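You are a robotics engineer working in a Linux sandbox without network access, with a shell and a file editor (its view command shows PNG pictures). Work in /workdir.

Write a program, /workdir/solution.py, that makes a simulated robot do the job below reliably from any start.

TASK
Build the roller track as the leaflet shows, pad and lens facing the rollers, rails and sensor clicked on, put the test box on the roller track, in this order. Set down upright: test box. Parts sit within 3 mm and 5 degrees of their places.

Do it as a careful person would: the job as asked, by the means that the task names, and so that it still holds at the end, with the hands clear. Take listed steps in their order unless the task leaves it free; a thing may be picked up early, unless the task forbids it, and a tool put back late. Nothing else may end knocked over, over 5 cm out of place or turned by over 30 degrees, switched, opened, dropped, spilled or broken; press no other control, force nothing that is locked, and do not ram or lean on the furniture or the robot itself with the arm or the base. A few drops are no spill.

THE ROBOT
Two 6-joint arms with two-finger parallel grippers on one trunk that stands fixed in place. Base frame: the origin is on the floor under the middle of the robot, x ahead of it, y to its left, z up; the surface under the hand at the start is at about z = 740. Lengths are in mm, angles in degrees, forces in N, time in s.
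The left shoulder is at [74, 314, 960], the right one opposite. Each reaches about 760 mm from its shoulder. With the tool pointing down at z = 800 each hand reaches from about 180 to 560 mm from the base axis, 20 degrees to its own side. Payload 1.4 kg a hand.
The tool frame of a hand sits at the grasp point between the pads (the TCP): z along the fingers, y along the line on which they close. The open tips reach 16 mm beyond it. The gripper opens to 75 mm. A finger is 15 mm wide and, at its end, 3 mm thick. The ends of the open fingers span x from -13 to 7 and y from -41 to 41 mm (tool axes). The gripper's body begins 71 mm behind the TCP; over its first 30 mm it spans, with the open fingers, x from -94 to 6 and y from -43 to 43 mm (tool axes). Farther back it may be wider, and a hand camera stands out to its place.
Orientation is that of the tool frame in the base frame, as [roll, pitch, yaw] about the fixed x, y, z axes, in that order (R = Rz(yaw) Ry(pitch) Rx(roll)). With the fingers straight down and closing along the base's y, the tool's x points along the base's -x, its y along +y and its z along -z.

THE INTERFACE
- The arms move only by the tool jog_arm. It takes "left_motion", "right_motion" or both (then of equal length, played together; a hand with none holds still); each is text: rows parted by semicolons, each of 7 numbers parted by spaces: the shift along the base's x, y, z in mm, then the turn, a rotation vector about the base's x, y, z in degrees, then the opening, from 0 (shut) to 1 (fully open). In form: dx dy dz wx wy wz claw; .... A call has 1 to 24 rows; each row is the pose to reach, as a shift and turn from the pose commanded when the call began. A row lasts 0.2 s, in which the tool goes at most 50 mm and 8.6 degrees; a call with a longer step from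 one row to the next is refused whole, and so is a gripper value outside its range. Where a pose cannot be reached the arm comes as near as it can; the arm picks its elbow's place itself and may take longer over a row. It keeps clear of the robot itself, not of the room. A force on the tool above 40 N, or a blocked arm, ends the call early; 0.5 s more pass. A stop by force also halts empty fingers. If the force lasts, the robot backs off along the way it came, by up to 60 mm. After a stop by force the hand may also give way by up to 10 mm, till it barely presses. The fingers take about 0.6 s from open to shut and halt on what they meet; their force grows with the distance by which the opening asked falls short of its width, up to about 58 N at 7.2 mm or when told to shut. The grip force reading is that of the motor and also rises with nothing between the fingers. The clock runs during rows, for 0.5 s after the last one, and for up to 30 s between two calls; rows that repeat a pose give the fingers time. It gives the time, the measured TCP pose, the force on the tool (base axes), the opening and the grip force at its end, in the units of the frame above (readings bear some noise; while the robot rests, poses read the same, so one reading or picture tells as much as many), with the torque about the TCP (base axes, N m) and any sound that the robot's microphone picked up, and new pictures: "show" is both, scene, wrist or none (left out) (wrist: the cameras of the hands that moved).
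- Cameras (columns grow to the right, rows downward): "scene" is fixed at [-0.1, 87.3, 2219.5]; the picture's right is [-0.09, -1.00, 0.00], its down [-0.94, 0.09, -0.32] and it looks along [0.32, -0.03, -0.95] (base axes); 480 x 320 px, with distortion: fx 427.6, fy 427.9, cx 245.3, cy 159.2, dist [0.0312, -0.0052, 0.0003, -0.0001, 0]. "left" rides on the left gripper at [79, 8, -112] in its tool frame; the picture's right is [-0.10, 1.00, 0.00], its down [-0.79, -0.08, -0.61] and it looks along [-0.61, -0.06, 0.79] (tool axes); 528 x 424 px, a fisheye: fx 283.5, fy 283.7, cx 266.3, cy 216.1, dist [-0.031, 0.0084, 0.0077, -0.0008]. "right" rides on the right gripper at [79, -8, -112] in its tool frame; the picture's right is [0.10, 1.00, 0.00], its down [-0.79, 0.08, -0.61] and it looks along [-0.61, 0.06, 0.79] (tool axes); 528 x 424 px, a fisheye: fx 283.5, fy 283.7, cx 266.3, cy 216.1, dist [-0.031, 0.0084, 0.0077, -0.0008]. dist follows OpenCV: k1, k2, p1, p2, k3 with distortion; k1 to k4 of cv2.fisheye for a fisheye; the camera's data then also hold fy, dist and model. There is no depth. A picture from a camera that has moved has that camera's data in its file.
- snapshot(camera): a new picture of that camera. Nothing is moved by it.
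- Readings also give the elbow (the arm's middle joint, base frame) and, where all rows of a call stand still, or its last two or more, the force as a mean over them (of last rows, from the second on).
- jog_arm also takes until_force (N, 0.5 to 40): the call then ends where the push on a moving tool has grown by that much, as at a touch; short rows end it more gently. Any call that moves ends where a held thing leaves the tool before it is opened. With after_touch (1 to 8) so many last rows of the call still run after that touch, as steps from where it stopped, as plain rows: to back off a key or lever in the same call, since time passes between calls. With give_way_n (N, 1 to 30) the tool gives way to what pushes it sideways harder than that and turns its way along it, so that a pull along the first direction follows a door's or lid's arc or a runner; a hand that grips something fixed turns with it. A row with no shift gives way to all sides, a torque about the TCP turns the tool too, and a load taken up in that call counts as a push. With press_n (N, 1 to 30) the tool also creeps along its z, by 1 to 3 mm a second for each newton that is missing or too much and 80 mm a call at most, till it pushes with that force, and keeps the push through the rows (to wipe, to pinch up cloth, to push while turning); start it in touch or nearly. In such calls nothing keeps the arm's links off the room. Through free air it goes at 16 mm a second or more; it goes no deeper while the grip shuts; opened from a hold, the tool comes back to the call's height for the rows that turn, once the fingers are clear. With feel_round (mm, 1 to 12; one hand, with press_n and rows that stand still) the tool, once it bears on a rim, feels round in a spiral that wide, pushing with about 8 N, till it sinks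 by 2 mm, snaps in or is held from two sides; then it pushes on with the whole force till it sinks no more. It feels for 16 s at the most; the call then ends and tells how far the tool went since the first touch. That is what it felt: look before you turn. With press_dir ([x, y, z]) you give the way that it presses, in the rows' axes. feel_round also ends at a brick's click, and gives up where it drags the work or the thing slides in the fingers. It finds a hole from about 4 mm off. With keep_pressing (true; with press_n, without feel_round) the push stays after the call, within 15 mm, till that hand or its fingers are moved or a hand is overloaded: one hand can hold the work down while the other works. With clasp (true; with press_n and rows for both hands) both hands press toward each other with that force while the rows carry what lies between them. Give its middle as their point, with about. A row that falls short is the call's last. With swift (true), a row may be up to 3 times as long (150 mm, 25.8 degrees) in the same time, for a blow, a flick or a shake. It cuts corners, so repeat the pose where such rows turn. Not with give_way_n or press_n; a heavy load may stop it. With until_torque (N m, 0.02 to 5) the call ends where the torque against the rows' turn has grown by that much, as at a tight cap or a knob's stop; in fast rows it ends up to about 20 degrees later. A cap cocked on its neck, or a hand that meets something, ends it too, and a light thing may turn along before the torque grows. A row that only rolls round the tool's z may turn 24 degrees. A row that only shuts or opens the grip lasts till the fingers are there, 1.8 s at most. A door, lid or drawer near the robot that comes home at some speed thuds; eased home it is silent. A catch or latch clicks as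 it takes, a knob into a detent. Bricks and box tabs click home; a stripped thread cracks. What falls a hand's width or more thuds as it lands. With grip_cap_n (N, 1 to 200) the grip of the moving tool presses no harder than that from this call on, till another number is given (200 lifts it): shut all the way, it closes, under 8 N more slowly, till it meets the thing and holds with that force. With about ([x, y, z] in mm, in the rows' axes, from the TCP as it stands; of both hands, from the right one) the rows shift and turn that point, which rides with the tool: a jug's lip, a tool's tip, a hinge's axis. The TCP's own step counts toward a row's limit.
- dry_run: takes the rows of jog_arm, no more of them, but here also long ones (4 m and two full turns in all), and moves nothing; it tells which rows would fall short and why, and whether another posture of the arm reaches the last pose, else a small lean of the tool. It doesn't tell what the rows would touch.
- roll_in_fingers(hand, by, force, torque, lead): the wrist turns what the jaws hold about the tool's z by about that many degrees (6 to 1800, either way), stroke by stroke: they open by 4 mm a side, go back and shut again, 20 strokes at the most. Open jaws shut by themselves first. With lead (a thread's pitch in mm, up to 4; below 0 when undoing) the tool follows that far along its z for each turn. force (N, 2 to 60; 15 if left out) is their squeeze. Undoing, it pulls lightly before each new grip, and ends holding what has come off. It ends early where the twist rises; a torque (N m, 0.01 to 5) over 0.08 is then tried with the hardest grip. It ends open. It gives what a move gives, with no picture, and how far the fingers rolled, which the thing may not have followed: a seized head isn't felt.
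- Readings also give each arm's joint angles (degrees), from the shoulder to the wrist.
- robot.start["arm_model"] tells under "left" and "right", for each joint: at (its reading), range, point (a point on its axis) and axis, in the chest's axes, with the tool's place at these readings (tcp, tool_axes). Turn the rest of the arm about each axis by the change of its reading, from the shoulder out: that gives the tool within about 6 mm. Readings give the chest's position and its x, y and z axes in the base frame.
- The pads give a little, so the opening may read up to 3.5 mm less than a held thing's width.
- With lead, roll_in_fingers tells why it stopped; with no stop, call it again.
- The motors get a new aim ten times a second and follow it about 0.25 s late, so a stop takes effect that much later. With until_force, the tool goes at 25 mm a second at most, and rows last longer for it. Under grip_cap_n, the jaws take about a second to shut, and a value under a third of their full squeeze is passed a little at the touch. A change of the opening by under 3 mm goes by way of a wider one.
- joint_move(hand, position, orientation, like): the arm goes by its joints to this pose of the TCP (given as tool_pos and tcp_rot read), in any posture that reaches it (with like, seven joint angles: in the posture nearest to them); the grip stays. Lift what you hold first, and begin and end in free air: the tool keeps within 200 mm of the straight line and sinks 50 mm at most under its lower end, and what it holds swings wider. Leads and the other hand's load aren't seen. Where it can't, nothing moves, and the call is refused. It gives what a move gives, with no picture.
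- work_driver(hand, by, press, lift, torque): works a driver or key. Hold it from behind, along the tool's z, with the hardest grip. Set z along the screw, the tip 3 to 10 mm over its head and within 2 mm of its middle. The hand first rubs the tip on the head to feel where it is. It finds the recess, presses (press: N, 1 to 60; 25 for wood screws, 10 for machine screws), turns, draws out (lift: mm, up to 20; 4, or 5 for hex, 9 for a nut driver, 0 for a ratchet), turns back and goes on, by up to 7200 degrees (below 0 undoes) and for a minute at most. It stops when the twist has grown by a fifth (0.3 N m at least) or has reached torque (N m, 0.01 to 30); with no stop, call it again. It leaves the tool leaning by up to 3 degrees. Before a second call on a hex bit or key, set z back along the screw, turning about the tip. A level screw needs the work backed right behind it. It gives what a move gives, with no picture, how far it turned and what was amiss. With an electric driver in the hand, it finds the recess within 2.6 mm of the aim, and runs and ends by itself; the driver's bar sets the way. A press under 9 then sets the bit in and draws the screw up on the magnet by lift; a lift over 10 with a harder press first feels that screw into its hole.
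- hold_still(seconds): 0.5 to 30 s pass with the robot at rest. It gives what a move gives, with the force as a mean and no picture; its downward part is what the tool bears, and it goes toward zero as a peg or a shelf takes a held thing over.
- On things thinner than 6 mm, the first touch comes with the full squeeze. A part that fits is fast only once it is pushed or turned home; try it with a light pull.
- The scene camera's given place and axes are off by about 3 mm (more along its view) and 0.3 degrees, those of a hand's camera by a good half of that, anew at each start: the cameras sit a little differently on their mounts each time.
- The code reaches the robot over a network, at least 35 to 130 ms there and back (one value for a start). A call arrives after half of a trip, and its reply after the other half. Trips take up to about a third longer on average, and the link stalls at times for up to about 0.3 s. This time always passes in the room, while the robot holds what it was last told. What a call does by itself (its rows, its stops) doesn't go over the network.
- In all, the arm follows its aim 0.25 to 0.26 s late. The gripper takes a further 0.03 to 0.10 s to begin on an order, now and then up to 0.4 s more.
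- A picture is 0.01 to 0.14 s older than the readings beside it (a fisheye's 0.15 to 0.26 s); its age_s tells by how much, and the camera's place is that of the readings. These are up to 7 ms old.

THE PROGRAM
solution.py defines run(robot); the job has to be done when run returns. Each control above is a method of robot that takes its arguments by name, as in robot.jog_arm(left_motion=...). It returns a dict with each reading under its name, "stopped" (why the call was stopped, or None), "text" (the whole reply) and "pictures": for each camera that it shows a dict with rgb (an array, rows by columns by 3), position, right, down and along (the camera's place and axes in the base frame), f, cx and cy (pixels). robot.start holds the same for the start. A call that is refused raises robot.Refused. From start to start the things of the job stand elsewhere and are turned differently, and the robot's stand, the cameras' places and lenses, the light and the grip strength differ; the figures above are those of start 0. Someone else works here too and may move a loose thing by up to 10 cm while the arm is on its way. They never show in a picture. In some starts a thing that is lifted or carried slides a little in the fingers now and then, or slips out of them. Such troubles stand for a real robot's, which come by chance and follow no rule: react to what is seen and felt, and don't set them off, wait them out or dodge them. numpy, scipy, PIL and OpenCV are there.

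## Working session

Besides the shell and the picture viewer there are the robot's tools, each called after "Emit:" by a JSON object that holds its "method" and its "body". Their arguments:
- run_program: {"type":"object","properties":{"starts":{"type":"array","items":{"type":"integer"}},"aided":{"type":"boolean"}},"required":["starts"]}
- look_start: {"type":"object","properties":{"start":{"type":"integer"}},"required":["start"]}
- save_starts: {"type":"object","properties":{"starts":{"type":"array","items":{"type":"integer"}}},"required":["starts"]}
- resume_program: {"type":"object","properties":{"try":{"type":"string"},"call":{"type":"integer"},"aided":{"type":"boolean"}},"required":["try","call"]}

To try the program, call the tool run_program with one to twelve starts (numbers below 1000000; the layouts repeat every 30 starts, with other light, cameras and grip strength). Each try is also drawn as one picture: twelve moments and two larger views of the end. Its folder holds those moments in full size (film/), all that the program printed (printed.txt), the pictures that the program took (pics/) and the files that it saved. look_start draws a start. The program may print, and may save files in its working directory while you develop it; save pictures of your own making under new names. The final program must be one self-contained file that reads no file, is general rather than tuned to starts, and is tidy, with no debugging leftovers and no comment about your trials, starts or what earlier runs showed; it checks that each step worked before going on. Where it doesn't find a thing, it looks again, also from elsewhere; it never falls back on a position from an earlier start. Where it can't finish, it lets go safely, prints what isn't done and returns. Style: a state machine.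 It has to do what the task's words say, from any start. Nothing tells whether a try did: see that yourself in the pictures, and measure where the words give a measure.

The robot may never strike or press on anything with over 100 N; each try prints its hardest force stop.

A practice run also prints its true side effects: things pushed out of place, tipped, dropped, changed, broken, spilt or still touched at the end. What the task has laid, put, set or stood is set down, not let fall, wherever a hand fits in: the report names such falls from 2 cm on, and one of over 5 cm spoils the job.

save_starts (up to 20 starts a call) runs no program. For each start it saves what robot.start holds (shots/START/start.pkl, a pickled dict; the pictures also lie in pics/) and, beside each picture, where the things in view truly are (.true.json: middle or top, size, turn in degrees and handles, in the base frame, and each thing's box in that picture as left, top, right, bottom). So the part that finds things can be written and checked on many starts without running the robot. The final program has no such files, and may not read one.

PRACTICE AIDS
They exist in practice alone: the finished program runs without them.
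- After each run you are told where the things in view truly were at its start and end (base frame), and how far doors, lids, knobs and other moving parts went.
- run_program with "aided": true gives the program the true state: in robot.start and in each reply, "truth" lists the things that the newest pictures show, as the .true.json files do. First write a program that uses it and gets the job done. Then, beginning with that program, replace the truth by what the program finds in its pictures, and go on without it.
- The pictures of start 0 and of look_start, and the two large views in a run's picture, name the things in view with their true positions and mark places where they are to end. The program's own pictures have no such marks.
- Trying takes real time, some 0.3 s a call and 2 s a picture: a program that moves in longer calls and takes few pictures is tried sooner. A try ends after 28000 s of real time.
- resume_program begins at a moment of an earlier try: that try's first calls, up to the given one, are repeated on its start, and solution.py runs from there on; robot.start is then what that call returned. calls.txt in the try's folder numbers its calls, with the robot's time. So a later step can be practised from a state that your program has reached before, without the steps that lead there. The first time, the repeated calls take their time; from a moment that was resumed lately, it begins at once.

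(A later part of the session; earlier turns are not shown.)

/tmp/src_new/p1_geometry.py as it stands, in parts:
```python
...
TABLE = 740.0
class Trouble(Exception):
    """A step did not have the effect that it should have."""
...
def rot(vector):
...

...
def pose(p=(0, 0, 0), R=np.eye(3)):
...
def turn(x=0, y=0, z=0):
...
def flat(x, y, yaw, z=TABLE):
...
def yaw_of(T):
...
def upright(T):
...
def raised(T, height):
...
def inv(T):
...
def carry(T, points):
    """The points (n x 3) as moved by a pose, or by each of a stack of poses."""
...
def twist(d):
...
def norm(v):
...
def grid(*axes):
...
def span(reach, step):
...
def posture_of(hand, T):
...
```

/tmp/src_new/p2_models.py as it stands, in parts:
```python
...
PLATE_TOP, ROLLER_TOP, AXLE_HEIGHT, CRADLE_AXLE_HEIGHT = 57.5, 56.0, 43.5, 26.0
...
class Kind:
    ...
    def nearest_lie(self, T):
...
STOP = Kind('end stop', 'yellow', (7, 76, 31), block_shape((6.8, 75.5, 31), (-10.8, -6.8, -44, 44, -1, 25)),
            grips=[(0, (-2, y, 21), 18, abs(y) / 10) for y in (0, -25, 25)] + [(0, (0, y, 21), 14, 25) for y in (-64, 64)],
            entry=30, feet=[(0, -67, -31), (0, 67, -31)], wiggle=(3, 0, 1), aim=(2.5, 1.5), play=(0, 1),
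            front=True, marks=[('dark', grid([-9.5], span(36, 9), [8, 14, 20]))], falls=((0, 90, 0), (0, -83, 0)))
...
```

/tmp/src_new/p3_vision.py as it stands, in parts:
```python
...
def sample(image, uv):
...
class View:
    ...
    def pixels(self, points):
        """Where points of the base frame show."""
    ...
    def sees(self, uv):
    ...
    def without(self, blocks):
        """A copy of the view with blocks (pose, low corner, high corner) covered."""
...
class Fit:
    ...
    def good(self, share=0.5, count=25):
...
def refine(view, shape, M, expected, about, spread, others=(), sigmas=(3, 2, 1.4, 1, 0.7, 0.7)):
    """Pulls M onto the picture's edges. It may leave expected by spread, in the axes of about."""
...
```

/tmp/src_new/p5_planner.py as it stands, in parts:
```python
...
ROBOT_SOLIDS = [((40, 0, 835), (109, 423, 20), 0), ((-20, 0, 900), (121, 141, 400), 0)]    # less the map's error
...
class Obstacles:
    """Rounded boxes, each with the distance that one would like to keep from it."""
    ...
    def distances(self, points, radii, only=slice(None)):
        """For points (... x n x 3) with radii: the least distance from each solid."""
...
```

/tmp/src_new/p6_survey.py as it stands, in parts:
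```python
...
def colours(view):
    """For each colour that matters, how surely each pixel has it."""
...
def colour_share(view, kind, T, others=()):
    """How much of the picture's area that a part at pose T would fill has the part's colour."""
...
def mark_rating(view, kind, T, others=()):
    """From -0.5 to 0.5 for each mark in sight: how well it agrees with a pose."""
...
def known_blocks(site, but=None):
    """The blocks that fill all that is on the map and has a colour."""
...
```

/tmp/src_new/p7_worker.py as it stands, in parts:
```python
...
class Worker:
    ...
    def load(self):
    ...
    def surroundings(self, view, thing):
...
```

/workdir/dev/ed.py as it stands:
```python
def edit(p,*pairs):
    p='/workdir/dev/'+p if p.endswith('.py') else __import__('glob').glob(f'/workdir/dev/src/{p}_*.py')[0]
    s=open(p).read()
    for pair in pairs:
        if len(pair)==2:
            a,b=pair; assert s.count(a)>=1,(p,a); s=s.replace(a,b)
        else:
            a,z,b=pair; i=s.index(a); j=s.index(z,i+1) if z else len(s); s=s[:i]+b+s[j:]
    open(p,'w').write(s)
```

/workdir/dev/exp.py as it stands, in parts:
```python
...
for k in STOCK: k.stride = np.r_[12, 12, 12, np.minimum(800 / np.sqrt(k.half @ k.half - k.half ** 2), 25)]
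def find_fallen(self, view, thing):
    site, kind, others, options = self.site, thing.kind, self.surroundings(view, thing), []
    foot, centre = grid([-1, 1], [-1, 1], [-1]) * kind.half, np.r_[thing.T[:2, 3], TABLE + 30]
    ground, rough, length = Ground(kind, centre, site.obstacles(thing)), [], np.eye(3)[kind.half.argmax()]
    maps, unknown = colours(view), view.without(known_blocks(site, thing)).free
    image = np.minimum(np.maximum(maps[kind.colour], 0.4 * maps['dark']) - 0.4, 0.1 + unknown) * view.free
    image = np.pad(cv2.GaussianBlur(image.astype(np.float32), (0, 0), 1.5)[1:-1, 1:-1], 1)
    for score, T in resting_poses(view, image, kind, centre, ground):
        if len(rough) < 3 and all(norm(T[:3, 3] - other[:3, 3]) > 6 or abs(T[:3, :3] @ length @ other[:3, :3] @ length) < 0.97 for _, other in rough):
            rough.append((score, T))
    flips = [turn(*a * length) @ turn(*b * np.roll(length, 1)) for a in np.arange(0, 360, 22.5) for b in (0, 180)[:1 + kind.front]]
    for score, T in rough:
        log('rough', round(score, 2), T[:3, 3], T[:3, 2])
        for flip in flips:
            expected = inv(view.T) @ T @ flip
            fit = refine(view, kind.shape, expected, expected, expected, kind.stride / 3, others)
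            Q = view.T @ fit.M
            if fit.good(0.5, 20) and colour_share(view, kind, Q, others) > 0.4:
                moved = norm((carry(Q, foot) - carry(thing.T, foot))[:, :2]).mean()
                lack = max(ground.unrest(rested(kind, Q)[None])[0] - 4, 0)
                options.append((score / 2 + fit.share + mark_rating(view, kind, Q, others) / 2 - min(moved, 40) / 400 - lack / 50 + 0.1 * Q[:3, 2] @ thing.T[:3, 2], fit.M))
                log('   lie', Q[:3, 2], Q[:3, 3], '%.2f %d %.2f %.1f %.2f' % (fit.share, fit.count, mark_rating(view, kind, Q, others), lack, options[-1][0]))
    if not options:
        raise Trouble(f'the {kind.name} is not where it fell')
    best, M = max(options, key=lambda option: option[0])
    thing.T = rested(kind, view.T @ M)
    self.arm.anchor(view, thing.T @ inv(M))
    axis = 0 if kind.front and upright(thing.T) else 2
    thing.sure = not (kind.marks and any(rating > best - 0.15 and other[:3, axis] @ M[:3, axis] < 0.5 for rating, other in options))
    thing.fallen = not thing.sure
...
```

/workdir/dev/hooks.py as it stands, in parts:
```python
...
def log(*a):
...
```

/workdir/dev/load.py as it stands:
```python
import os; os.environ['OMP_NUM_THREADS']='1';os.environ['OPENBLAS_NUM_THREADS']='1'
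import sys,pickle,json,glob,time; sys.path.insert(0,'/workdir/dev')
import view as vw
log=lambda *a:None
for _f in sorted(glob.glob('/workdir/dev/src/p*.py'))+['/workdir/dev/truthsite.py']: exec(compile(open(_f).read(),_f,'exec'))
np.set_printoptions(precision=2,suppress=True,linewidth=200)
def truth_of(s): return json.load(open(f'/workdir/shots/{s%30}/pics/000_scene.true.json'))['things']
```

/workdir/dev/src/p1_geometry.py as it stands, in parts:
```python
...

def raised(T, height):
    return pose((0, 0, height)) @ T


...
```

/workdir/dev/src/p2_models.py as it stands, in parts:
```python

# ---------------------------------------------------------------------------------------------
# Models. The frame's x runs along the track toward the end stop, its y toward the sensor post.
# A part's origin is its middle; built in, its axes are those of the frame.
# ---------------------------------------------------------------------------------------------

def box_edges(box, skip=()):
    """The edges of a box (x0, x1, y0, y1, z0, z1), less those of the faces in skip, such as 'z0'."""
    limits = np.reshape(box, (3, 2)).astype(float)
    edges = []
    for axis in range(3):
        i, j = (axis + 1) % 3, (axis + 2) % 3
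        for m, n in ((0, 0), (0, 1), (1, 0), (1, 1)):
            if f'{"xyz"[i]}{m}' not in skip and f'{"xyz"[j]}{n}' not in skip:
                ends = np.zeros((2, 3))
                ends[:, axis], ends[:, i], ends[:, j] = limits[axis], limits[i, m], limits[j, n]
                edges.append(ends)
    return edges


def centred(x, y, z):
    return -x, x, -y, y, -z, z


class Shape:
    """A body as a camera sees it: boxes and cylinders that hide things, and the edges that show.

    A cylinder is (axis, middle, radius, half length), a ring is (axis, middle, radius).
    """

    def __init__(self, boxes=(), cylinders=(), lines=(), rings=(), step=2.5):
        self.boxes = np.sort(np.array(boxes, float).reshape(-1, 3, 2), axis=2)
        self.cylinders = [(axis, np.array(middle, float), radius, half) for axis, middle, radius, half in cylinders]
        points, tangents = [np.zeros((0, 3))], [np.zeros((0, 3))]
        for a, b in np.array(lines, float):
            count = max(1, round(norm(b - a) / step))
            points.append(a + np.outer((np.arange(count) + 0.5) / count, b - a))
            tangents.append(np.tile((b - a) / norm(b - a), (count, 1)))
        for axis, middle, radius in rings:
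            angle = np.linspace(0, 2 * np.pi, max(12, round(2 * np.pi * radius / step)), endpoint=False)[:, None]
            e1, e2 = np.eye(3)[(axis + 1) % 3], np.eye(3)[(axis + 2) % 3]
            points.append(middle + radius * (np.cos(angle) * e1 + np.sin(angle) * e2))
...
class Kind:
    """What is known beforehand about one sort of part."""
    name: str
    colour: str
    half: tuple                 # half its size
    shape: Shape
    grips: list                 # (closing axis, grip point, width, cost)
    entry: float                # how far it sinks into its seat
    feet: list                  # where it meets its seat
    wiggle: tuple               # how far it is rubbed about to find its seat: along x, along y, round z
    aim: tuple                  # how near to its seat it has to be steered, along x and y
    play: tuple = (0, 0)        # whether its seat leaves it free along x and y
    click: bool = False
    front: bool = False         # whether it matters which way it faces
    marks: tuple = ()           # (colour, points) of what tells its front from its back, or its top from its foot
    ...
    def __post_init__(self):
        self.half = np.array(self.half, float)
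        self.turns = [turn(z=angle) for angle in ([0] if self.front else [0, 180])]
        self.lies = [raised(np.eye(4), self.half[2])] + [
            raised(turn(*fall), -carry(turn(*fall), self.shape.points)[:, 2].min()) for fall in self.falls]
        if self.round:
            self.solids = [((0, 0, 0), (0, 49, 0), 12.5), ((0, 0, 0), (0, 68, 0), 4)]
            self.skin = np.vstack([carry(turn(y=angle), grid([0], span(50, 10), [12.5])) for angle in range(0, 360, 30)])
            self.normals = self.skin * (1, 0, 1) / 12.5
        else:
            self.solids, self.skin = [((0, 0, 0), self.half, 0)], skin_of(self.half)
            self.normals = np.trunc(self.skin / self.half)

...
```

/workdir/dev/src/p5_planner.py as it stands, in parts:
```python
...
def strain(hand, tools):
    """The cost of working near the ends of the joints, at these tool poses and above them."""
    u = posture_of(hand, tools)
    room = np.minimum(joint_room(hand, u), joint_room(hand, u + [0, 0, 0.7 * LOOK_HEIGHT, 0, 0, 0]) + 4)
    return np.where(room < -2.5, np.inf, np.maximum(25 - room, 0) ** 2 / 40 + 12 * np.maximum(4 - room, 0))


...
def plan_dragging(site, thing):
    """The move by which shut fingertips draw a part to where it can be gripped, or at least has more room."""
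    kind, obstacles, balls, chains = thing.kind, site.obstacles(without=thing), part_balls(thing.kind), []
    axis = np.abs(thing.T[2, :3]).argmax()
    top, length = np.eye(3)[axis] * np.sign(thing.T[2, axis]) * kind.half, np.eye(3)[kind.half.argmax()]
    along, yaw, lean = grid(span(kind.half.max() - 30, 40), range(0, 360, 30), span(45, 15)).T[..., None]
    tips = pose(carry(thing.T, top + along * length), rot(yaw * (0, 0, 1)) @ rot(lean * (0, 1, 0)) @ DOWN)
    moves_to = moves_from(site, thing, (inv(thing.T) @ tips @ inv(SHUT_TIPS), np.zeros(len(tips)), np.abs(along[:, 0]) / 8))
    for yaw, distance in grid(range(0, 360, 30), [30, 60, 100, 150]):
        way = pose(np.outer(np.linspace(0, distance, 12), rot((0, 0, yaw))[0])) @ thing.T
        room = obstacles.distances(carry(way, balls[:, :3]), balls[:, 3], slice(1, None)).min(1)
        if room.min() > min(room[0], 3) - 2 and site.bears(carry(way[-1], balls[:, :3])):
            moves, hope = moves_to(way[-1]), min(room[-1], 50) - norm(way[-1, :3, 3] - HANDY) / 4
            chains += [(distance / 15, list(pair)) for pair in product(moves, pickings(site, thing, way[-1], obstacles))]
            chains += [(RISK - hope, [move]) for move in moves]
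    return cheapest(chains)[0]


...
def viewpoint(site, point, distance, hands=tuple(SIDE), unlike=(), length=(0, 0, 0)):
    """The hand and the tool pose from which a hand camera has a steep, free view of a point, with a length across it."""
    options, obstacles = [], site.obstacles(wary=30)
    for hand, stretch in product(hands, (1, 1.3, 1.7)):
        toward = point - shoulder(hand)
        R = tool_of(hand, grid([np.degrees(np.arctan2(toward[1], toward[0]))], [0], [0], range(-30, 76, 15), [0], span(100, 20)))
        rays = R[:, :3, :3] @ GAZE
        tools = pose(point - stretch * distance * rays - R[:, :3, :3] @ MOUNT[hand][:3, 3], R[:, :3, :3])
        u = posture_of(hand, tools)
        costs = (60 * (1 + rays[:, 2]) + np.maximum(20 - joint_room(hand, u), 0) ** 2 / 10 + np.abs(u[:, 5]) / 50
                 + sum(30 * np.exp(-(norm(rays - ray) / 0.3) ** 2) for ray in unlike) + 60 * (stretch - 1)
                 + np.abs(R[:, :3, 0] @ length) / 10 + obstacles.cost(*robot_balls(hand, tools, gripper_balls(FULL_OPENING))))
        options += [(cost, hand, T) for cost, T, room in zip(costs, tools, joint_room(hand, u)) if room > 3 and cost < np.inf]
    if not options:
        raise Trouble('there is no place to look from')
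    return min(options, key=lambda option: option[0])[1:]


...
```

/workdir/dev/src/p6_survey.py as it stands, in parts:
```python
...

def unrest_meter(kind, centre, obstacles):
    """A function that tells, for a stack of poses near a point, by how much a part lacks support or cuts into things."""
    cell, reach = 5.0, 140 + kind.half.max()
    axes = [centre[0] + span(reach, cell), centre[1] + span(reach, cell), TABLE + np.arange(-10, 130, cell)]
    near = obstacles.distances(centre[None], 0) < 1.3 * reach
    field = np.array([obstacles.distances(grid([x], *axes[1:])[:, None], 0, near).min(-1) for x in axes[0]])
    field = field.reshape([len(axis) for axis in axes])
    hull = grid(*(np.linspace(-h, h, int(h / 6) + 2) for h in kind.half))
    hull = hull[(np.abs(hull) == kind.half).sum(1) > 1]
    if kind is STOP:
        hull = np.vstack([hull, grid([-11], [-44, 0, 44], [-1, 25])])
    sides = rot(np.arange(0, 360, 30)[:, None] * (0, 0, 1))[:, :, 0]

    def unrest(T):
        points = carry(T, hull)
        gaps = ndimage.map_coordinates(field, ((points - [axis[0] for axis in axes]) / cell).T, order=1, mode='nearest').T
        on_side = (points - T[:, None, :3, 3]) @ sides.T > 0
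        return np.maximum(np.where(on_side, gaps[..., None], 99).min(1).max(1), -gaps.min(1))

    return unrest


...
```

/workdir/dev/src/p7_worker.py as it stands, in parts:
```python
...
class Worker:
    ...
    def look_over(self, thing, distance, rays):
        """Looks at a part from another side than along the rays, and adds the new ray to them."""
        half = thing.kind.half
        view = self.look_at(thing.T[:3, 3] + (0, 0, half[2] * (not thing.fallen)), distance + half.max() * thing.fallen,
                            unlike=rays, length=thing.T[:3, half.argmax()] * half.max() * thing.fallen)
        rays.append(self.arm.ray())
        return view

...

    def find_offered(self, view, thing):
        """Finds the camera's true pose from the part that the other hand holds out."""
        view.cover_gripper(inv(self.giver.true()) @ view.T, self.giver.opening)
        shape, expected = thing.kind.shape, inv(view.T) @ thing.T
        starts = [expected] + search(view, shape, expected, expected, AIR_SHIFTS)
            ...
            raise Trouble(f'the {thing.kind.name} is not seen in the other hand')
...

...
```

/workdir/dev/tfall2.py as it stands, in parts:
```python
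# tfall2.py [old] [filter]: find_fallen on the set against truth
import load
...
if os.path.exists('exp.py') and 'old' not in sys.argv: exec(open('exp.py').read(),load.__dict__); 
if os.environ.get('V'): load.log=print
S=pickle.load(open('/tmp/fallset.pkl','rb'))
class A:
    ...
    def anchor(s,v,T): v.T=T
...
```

View /tmp/a.png

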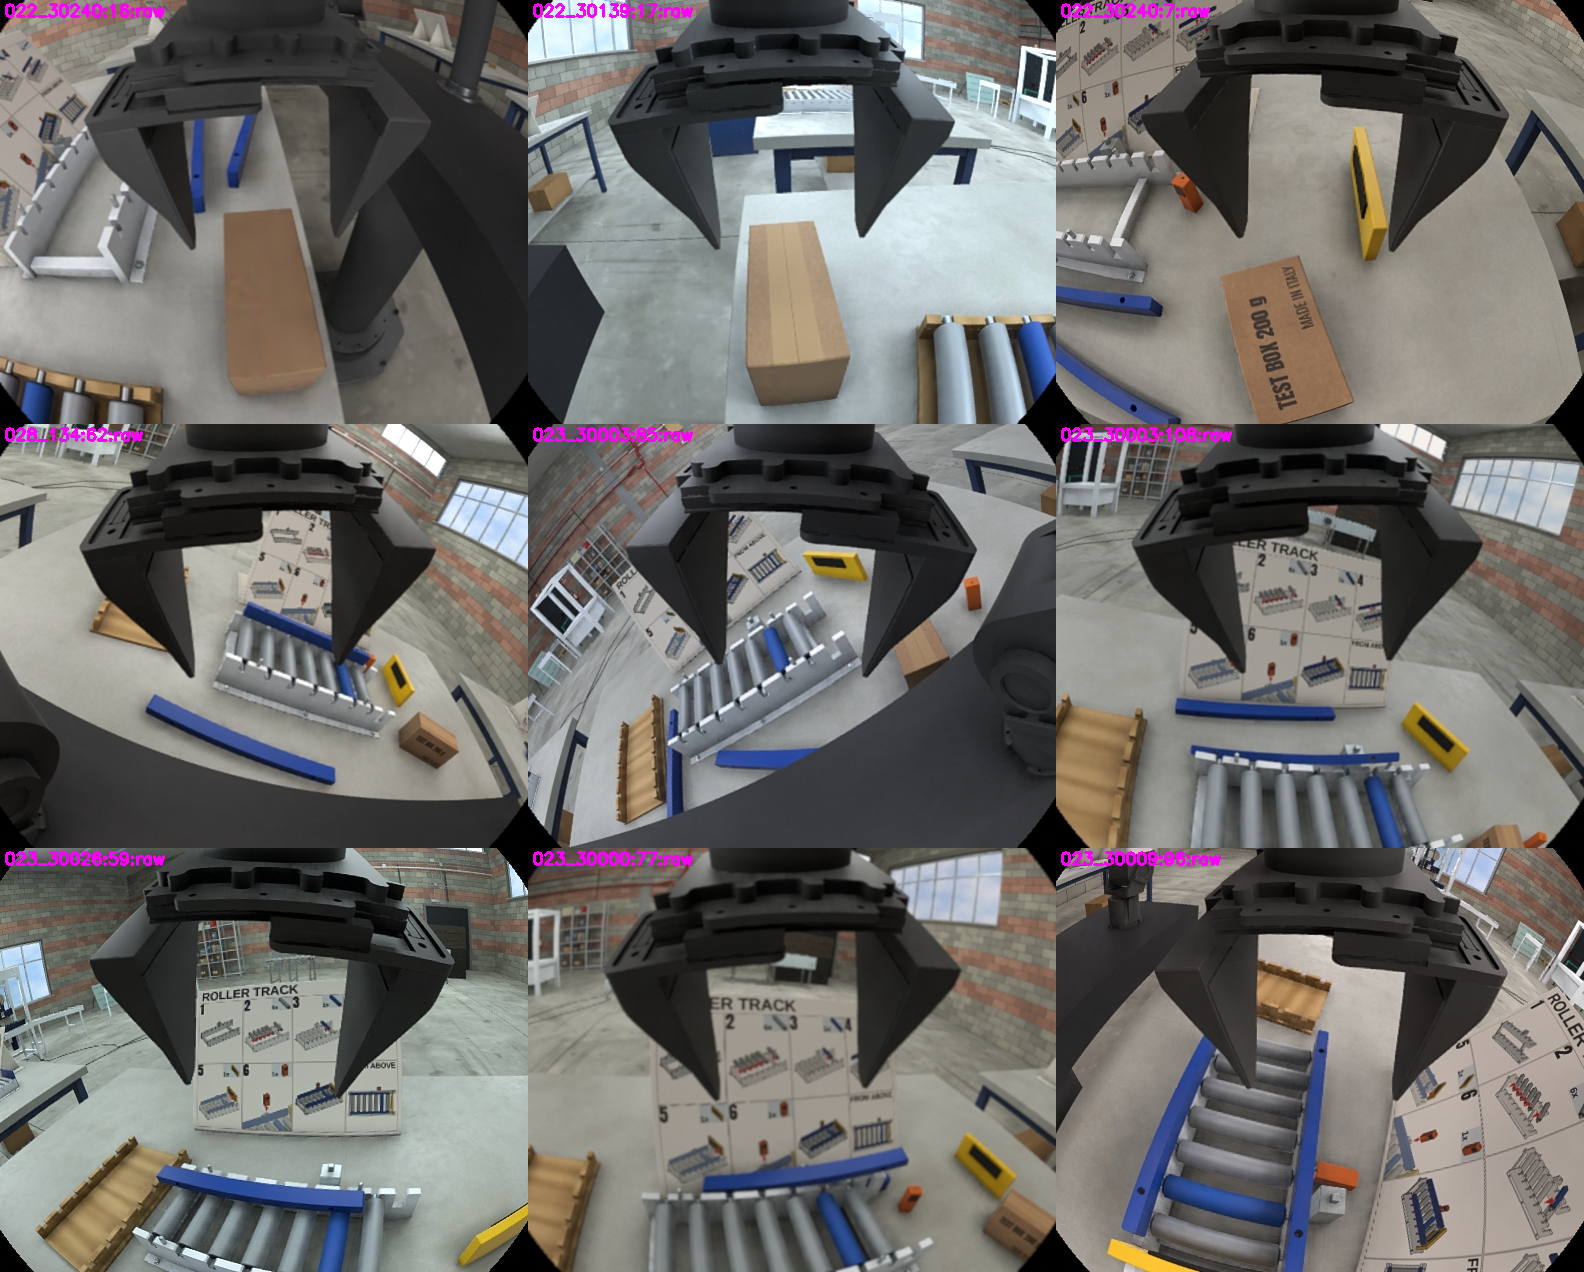

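```bash
cd /workdir/dev; mv exp.py /tmp/exp_old.py; python3 - <<'EOF'
from ed import edit
edit('p2',
("        self.turns = [turn","        self.length = np.eye(3)[self.half.argmax()]\n        self.stride = np.r_[12, 12, 12, np.minimum(800 / np.sqrt(self.half @ self.half - self.half ** 2), 25)]\n        self.turns = [turn"),
('''    """What is known beforehand about one sort of part."""
''','''    """What is known beforehand about one sort of part.

    length is its longest axis, stride a twist of which each part changes its looks about equally, turns are the
    poses in which it is the same, lies its poses on the table: upright, and then fallen.
    """
'''),
)
edit('p1',("def raised(T","def level(T):\n    \"\"\"Whether one of the axes is vertical.\"\"\"\n    return np.abs(T[2, :3]).max() > 0.99\n\n\ndef raised(T"))
edit('p6',
('def unrest_meter',None,'''# ---------------------------------------------------------------------------------------------
# Finding a part that has slipped out: it may stand, lie or lean anyhow
# ---------------------------------------------------------------------------------------------

def tiles_of(half):
    """The middles of tiles that cover a block, and their outward normals weighted by their areas."""
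    counts = np.clip(np.rint(half / 2.5), 3, 16).astype(int)
    steps = [(2 * np.arange(n) + 1 - n) / n * h for n, h in zip(counts, half)]
    middles = np.vstack([grid(*steps[:axis], [-half[axis], half[axis]], *steps[axis + 1:]) for axis in range(3)])
    return middles, np.trunc(middles / half) * counts / half


class Search:
    """Seeks a part around its last place in one view, by its patch of colour and by what it can rest on."""
    CELL, REACH = 5.0, 130

    def __init__(self, site, view, thing):
        self.view, self.kind, self.centre = view, thing.kind, np.r_[thing.T[:2, 3], TABLE]
        kind, obstacles, around = thing.kind, site.obstacles(thing), span(self.REACH + thing.kind.half.max(), self.CELL)
        near = obstacles.distances(self.centre[None], 0) < 1.4 * around[-1]
        cells = (self.centre + grid(around, around, np.arange(-10, 130, self.CELL))).reshape(len(around), len(around), -1, 3)
        self.corner, self.room = cells[0, 0, 0], np.array([obstacles.distances(row[..., None, :], 0, near).min(-1) for row in cells])

        solid = cells[(self.room < 0) & (cells[..., 2] > TABLE + 4) & view.sees(view.pixels(cells))]
        depths = np.full(view.free.shape, 9999, np.float32)
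        np.minimum.at(depths, tuple(np.rint(view.pixels(solid)).astype(int).T[::-1]), norm(solid - view.T[:3, 3]))
        self.depths = cv2.erode(depths, np.ones((5, 5)))

        maps, unexplained = colours(view), view.without(known_blocks(site, thing)).free
        image = np.minimum(np.maximum(maps[kind.colour], 0.4 * maps['dark']) - 0.4, 0.1 + unexplained) * view.free
        self.image = np.pad(cv2.GaussianBlur(image.astype(np.float32), (0, 0), 1.5)[1:-1, 1:-1], 1)

        hull = grid(*(np.linspace(-h, h, int(h / 5) + 2) for h in kind.half))
        self.hull, self.tiles = hull[(np.abs(hull) == kind.half).sum(1) > 1], tiles_of(kind.half)
        if kind is STOP:
            self.hull = np.vstack([self.hull, grid([-11], [-44, 0, 44], [-1, 25])])

    def unrest(self, T):
        """For a stack of poses: by how much the part lacks support or cuts into things."""
        points, sides = carry(T, self.hull), rot(np.arange(0, 360, 45)[:, None] * (0, 0, 1))[:, :, 0]
        gaps = ndimage.map_coordinates(self.room, ((points - self.corner) / self.CELL).T, order=1, mode='nearest').T
        on_side = (points - T[:, None, :3, 3]) @ sides.T > 0
        return np.maximum(np.where(on_side, gaps[..., None], 99).min(1).max(1), -gaps.min(1))

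    def cover(self, T):
        """For a stack of poses: how much of its colour the part covers in the picture, less what else it covers."""
        points = carry(T, self.tiles[0])
        rays, uv = self.view.T[:3, 3] - points, self.view.pixels(points)
        areas = np.maximum((rays @ T[:, :3, :3] * self.tiles[1]).sum(-1), 0) / norm(rays) ** 3
        return (sample(self.image, uv) * (norm(rays) < sample(self.depths, uv) + 12) * areas).sum(-1)

    def breed(self):
        """Random poses, bred toward those that cover much and can rest; with their scores, the best first."""
        kind, random, herd = self.kind, np.random.default_rng(0), []
        levels = (0, 0, 0), (ROLLER_TOP, ROLLER_TOP, 0), (10, 35, 1.5), (35, 65, 1.5)
        for lie, (low, high, slant) in product(kind.lies[:2] + kind.lies[3:4], levels):
            places = self.centre + random.uniform((-self.REACH, -self.REACH, low), (self.REACH, self.REACH, high), (3000, 3))
            tilts = slant * kind.stride[3:] * random.normal(size=(3000, 3))
            T = pose(places, rot(random.uniform(0, 360, (3000, 1)) * (0, 0, 1))) @ lie @ pose(R=rot(tilts))
            herd += list(T[np.argsort(-self.cover(T))[:2]])
        herd, variance = np.array(herd), np.tile(np.diag(kind.stride ** 2), (len(herd), 1, 1))
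        for strictness in np.geomspace(0.003, 0.03, 24):
            steps = random.normal(size=(len(herd), 70, 6)) @ np.linalg.cholesky(variance).swapaxes(1, 2)
            T = (herd[:, None] @ twist(steps)).reshape(-1, 4, 4)
            covers = self.cover(T)
            scores = (covers / max(covers.max(), 1e-9) - strictness * np.maximum(self.unrest(T) - 2, 0)).reshape(len(herd), -1)
            elite = np.take_along_axis(steps, np.argsort(-scores)[:, :10, None], 1)
            herd, variance = herd @ twist(elite.mean(1)), 0.55 * variance + 0.045 * elite.swapaxes(1, 2) @ elite
        return sorted(zip(scores.max(1), herd), key=lambda found: -found[0])

    def guesses(self):
        """The best few poses that differ, each rolled all round its length, which a patch of colour hardly tells."""
        kind, kept = self.kind, []
        for score, T in self.breed():
            if len(kept) < 3 and all(norm(T[:3, 3] - other[:3, 3]) > 6 or abs(kind.length @ (T.T @ other)[:3, :3] @ kind.length) < 0.97
                                     for _, other in kept):
                kept.append((score, T))
        return [(score, T @ turn(*roll * kind.length) @ turn(*flip * np.roll(kind.length, 1)))
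                for score, T in kept for roll in np.arange(0, 360, 22.5) for flip in (0, 180)[:1 + kind.front]]


def rested(kind, T):
    """A pose, put exactly on the table if the part nearly stands or lies on it."""
    lie = kind.nearest_lie(T)
    exact = flat(*T[:2, 3], yaw_of(T @ inv(lie))) @ lie
    return exact if abs(T[2, 3] - exact[2, 3]) < 8 and np.abs(T[2, :3] - exact[2, :3]) @ kind.half < 8 else T
'''))
edit('p7',
('    def find_fallen','    def find_offered','''    def find_fallen(self, view, thing):
        """Finds how a part that has slipped out has come to rest.

        Where the picture leaves a choice, it is level, faces as it did, and has toppled the way that it has moved.
        """
        kind, others, search, options = thing.kind, self.surroundings(view, thing), Search(self.site, view, thing), []
        for score, T in search.guesses():
            expected = inv(view.T) @ T
            fit = refine(view, kind.shape, expected, expected, expected, kind.stride / 3, others, (3, 2, 1.2, 0.7))
            T = view.T @ fit.M
            if fit.good(0.5, 20) and colour_share(view, kind, T, others) > 0.4:
                lack = max(search.unrest(rested(kind, T)[None])[0] - 3, 0)
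                lean = T[:3, 2] @ (thing.T[:3, 2] + np.tanh((T - thing.T)[:3, 3] * (1, 1, 0) / 20) / 2)
                likely = 0.1 * level(T) + 0.02 * lean - 0.06 * (T[2, 2] < -0.9 and upright(thing.T)) - lack / 50
                options.append((fit.share + (score + mark_rating(view, kind, T, others)) / 2 + likely, fit.M))
                log('   lie', T[:3, 2], T[:3, 3], '%.2f %.2f %.2f %.1f = %.2f' % (score, fit.share, mark_rating(view, kind, T, others), lack, options[-1][0])) if 'ALL' in globals() else None
        if not options:
            raise Trouble(f'the {kind.name} is not where it fell')
        best, M = max(options, key=lambda option: option[0])
        thing.T = rested(kind, view.T @ M)
        self.arm.anchor(view, thing.T @ inv(M))
        axes = [0, 2] if kind.front and upright(thing.T) else [2]
        rivals = [rating for rating, other in options if (other * M)[:3, axes].sum(0).min() < 0.5]
        thing.sure = not kind.marks or max(rivals, default=0) < best - 0.15
        thing.fallen = not thing.sure
        log('   lie', thing.T[:3, 2], thing.T[:3, 3], '%.2f %.2f' % (best, max(rivals, default=0)))

'''),
("kind, others, search, options = thing.kind, self.surroundings(view, thing), Search(self.site, view, thing), []\n        for score, T in search.guesses()","kind, others, hunt, options = thing.kind, self.surroundings(view, thing), Hunt(self.site, view, thing), []\n        for score, T in hunt.guesses()"),
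("search.unrest(","hunt.unrest("),
)
edit('p6',("class Search:","class Hunt:"))
edit('p5',
("    options, obstacles = [], site.obstacles(wary=30)\n","    options, obstacles, trunk = [], site.obstacles(wary=30), Obstacles([(np.eye(4), ROBOT_SOLIDS, 1)])\n"),
("        u = posture_of(hand, tools)\n        costs = (60","        u, lines = posture_of(hand, tools), np.linspace(point + np.outer((-1, 0, 1), length), point - stretch * distance * rays[:, None], 12, axis=2)\n        costs = (20 * (trunk.distances(lines, 15).min(-1) < 0).sum(1) + 60"),
("top, length = np.eye(3)[axis] * np.sign(thing.T[2, axis]) * kind.half, np.eye(3)[kind.half.argmax()]","top = np.eye(3)[axis] * np.sign(thing.T[2, axis]) * kind.half"),
("top + along * length","top + along * kind.length"),
)
edit('p7',("length=thing.T[:3, half.argmax()] * half.max() * thing.fallen","length=thing.T[:3, :3] @ thing.kind.length * half.max() * thing.fallen"))
edit('tfall2.py',("if os.environ.get('V'): load.log=print","if os.environ.get('V'): load.log=print; load.ALL=1"))
EOF
V=1 python3 tfall2.py 020_30070:7 022_30240:7 | grep -v colour | awk '{print $NF, $0}' | sort -n | cut -c1-120 | awk 'NR%3==0' | tail -40
```

```text
0.53    lie [-0.1   0.45 -0.89] [ 369.96 -292.92  764.37] 0.73 0.56 -0.49 7.0 = 0.53
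0.61    lie [ 0.05 -0.32 -0.95] [ 369.91 -300.68  771.2 ] 1.00 0.59 -0.50 7.0 = 0.61
0.64    lie [-0.13  0.41 -0.9 ] [ 368.81 -293.51  769.92] 1.00 0.60 -0.49 7.0 = 0.64
0.67    lie [ 0.93  0.28 -0.25] [ 491.33 -190.76  772.37] 0.94 0.58 0.00 19.0 = 0.67
0.69    lie [-0.86 -0.26  0.45] [ 495.38 -191.46  772.54] 0.94 0.52 0.00 15.2 = 0.69
0.72    lie [ 0.15 -0.57 -0.8 ] [ 367.45 -294.61  768.03] 1.00 0.52 -0.28 7.0 = 0.72
0.74    lie [ 0.21 -0.57  0.79] [ 368.59 -294.81  753.88] 1.00 0.56 -0.38 7.0 = 0.74
0.75    lie [ 0.93  0.28 -0.23] [ 491.58 -188.57  769.16] 0.94 0.51 0.17 16.3 = 0.75
0.81    lie [-0.1   0.31  0.95] [ 364.71 -303.1   774.53] 0.96 0.56 -0.29 5.4 = 0.81
0.84    lie [-0.88 -0.25 -0.4 ] [ 489.45 -191.92  771.5 ] 0.94 0.60 0.00 10.9 = 0.84
0.86    lie [0.88 0.25 0.4 ] [ 488.9  -189.32  771.08] 0.95 0.58 0.00 10.9 = 0.86
0.89    lie [ 0.32 -0.92 -0.21] [ 368.53 -294.    769.72] 1.00 0.72 -0.50 3.3 = 0.89
0.93    lie [-0.06 -0.04 -1.  ] [ 364.99 -293.81  765.72] 1.00 0.55 0.00 7.0 = 0.93
1.00    lie [0.48 0.12 0.87] [ 491.93 -192.8   772.  ] 0.94 0.50 0.00 0.0 = 1.00
1.03    lie [0.71 0.2  0.68] [ 497.4  -177.39  744.73] 1.00 0.65 0.00 7.0 = 1.03
1.08    lie [ 0.93  0.28 -0.23] [ 497.84 -174.97  746.25] 1.00 0.58 0.28 7.0 = 1.08
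1.12    lie [ 0.33 -0.93  0.12] [ 369.61 -301.1   770.6 ] 0.96 0.80 -0.50 0.0 = 1.12
1.15    lie [0.95 0.27 0.14] [ 498.2  -171.47  738.5 ] 1.00 0.78 0.00 7.0 = 1.15
1.18    lie [-0.34  0.94  0.  ] [ 370.03 -298.37  767.2 ] 1.50 1.18
1.21    lie [ 0.96  0.27 -0.05] [ 495.42 -175.7   748.1 ] 1.00 0.60 0.00 0.0 = 1.21
1.35    lie [-0.33  0.94 -0.12] [ 369.6  -301.09  770.63] 0.96 0.71 0.11 0.0 = 1.35
21.1s ok  020_30070 7 end stop err [-1. -1. -2.] z 749 tilt 90/90 yaw 16/-164 False 21.1s
```

```bash
cd /workdir/dev; wc -l src/*; cat build.sh; cat src/p1*
```

```text
   201 src/p1_geometry.py
   297 src/p2_models.py
   193 src/p3_vision.py
   189 src/p4_arm.py
   534 src/p5_planner.py
   306 src/p6_survey.py
   250 src/p7_worker.py
   454 src/p8_job.py
  2424 total
#!/bin/bash
# build.sh [extra dev files...]; 'final' builds without hooks
cd /workdir/dev
if [ "$1" = final ]; then cat src/p*.py | grep -v '^ *log(' > ../solution.py; else cat src/p*.py hooks.py "$@" > ../solution.py; fi
python3 -m py_compile ../solution.py && wc -l ../solution.py
"""Builds the roller track of the leaflet and sets the test box on it.

The scene camera maps the table. Each part is then carried by a planned grasp; the hand camera fits
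edge models of the part and of the frame, and the arm is steered by their difference.
Lengths are in mm, angles in degrees; poses are 4 x 4 matrices in the base frame.
"""
import copy
from contextlib import suppress
from dataclasses import dataclass
from functools import lru_cache
from itertools import product

import cv2
import numpy as np
from scipy import fft, ndimage
from scipy.spatial.transform import Rotation

TABLE = 740.0


class Trouble(Exception):
    """A step did not have the effect that it should have."""


# ---------------------------------------------------------------------------------------------
# Poses
# ---------------------------------------------------------------------------------------------

def rot(vector):
    vector = np.asarray(vector, float)
    return Rotation.from_rotvec(vector.reshape(-1, 3), degrees=True).as_matrix().reshape(vector.shape + (3,))


def rvec(R):
    return Rotation.from_matrix(R).as_rotvec(degrees=True)


def pose(p=(0, 0, 0), R=np.eye(3)):
    p, R = np.asarray(p, float), np.asarray(R, float)
    T = np.zeros(np.broadcast_shapes(p.shape[:-1], R.shape[:-2]) + (4, 4))
    T[..., :3, :3], T[..., :3, 3], T[..., 3, 3] = R, p, 1
    return T


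def turn(x=0, y=0, z=0):
    return pose(R=rot((x, y, z)))


def flat(x, y, yaw, z=TABLE):
    return pose((x, y, z), rot((0, 0, yaw)))


def yaw_of(T):
    return np.degrees(np.arctan2(-T[0, 1], T[1, 1]))


def upright(T):
    return T[2, 2] > 0.9


def level(T):
    """Whether one of the axes is vertical."""
    return np.abs(T[2, :3]).max() > 0.99


def raised(T, height):
    return pose((0, 0, height)) @ T


def inv(T):
    R = np.swapaxes(T[..., :3, :3], -1, -2)
    return pose(-(R @ T[..., :3, 3:])[..., 0], R)


def carry(T, points):
    """The points (n x 3) as moved by a pose, or by each of a stack of poses."""
    moved = np.asarray(points, float) @ np.swapaxes(T[..., :3, :3], -1, -2)
    return moved + (T[..., None, :3, 3] if T.ndim > 2 else T[:3, 3])


def twist(d):
    d = np.asarray(d, float)
    return pose(d[..., :3], rot(d[..., 3:]))


def untwist(T):
    return np.concatenate([T[..., :3, 3], rvec(T[..., :3, :3])], -1)


def difference(A, B):
    """The shift and the rotation vector, in base axes, that lead from pose A to pose B."""
    return np.concatenate([B[..., :3, 3] - A[..., :3, 3],
                           rvec(B[..., :3, :3] @ np.swapaxes(A[..., :3, :3], -1, -2))], -1)


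def displaced(T, d):
    """The inverse of difference: T shifted and turned about its own origin."""
    d = np.asarray(d, float)
    return pose(T[..., :3, 3] + d[..., :3], rot(d[..., 3:]) @ T[..., :3, :3])


def norm(v):
    return np.linalg.norm(v, axis=-1)


def close(A, B, distance, angle):
    d = difference(A, B)
    return norm(d[:3]) < distance and norm(d[3:]) < angle


def grid(*axes):
    return np.stack(np.meshgrid(*axes, indexing='ij'), -1).reshape(-1, len(axes)).astype(float)


def span(reach, step):
    count = int(reach / step)
    return np.arange(-count, count + 1) * step


# ---------------------------------------------------------------------------------------------
# Kinematics. A posture is (azimuth, wrist radius, wrist height, pitch, roll, spin).
# ---------------------------------------------------------------------------------------------

SIDE = {'left': 1, 'right': -1}
OTHER = {'left': 'right', 'right': 'left'}
DOWN = np.diag([-1.0, 1.0, -1.0])
WRIST = np.array([44.0, 0.0, 166.3])
UPPER_ARM, FOREARM, FOREARM_BEND, WRIST_LINK = 264.0, 252.24, 13.76, 74.0
JOINT_LOW = np.array([-148, -88, FOREARM_BEND, -88, 2, -118])
JOINT_HIGH = np.array([173, 118, 175, 88, 178, 118])


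def shoulder(hand):
    return np.array([60.0, 300.0 * SIDE[hand], 960.0])


def posture_of(hand, T):
    M = T[..., :3, :3] @ DOWN
    w = T[..., :3, 3] - T[..., :3, :3] @ WRIST - shoulder(hand)
    az = np.arctan2(w[..., 1], w[..., 0])
    c, s = np.cos(az)[..., None], np.sin(az)[..., None]
    ahead, across = c * M[..., 0, :] + s * M[..., 1, :], c * M[..., 1, :] - s * M[..., 0, :]
    return np.stack([np.degrees(az), np.hypot(w[..., 0], w[..., 1]), w[..., 2],
                     np.degrees(np.arctan2(ahead[..., 2], M[..., 2, 2])),
                     -np.degrees(np.arcsin(np.clip(across[..., 2], -1, 1))),
                     np.degrees(np.arctan2(across[..., 0], across[..., 1]))], -1)


def in_arm_plane(hand, u, radius, height):
    az = np.radians(u[..., 0])
    return shoulder(hand) + np.stack([radius * np.cos(az), radius * np.sin(az), height], -1)


def tool_of(hand, u):
    R = (rot(u[..., :1] * [0, 0, 1]) @ Rotation.from_euler('YXZ', u[..., 3:], degrees=True).as_matrix() @ DOWN)
    return pose(in_arm_plane(hand, u, u[..., 1], u[..., 2]) + R @ WRIST, R)


def forearm_end(u):
    pitch = np.radians(u[..., 3])
    return u[..., 1] + WRIST_LINK * np.sin(pitch), u[..., 2] + WRIST_LINK * np.cos(pitch)


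def joints_of(hand, u):
    """Joint angles of a posture; one that is out of reach gets an almost straight elbow."""
    radius, height = forearm_end(u)
    d = np.clip(np.hypot(radius - 20, height), 30, UPPER_ARM + FOREARM - 1)
    bend = np.degrees(np.arccos((d * d - UPPER_ARM ** 2 - FOREARM ** 2) / (2 * UPPER_ARM * FOREARM)))
    lean = np.degrees(np.arctan2(radius - 20, height)
                      - np.arccos((d * d + UPPER_ARM ** 2 - FOREARM ** 2) / (2 * d * UPPER_ARM)))
    elbow, s = bend + FOREARM_BEND, SIDE[hand]
    return np.stack([-s * u[..., 0], lean, elbow, u[..., 3] - lean - elbow + 180,
                     90 + s * u[..., 4], s * u[..., 5]], -1)


def room_in(q):
    """How far the joint that is nearest to its end is from it."""
    room = np.minimum(q - JOINT_LOW, JOINT_HIGH - q)
    room[..., 2] -= 15
    return room.min(-1)


def joint_room(hand, u):
    return room_in(joints_of(hand, u))


def within_limits(q):
    return np.clip(q, JOINT_LOW + 1, JOINT_HIGH - 1)


def tool_at(hand, q):
    s, lean, fore = SIDE[hand], np.radians(q[..., 1]), np.radians(q[..., 1] + q[..., 2] - FOREARM_BEND)
    pitch = q[..., 1] + q[..., 2] + q[..., 3] - 180
    radius = 20 + UPPER_ARM * np.sin(lean) + FOREARM * np.sin(fore) - WRIST_LINK * np.sin(np.radians(pitch))
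    height = UPPER_ARM * np.cos(lean) + FOREARM * np.cos(fore) - WRIST_LINK * np.cos(np.radians(pitch))
    return tool_of(hand, np.stack([-s * q[..., 0], radius, height, pitch, s * (q[..., 4] - 90), s * q[..., 5]], -1))


def joint_jacobian(hand, q):
    """Shift and turn of the tool for one degree of each joint."""
    return difference(tool_at(hand, q), tool_at(hand, q + 0.01 * np.eye(6))).T / 0.01
```

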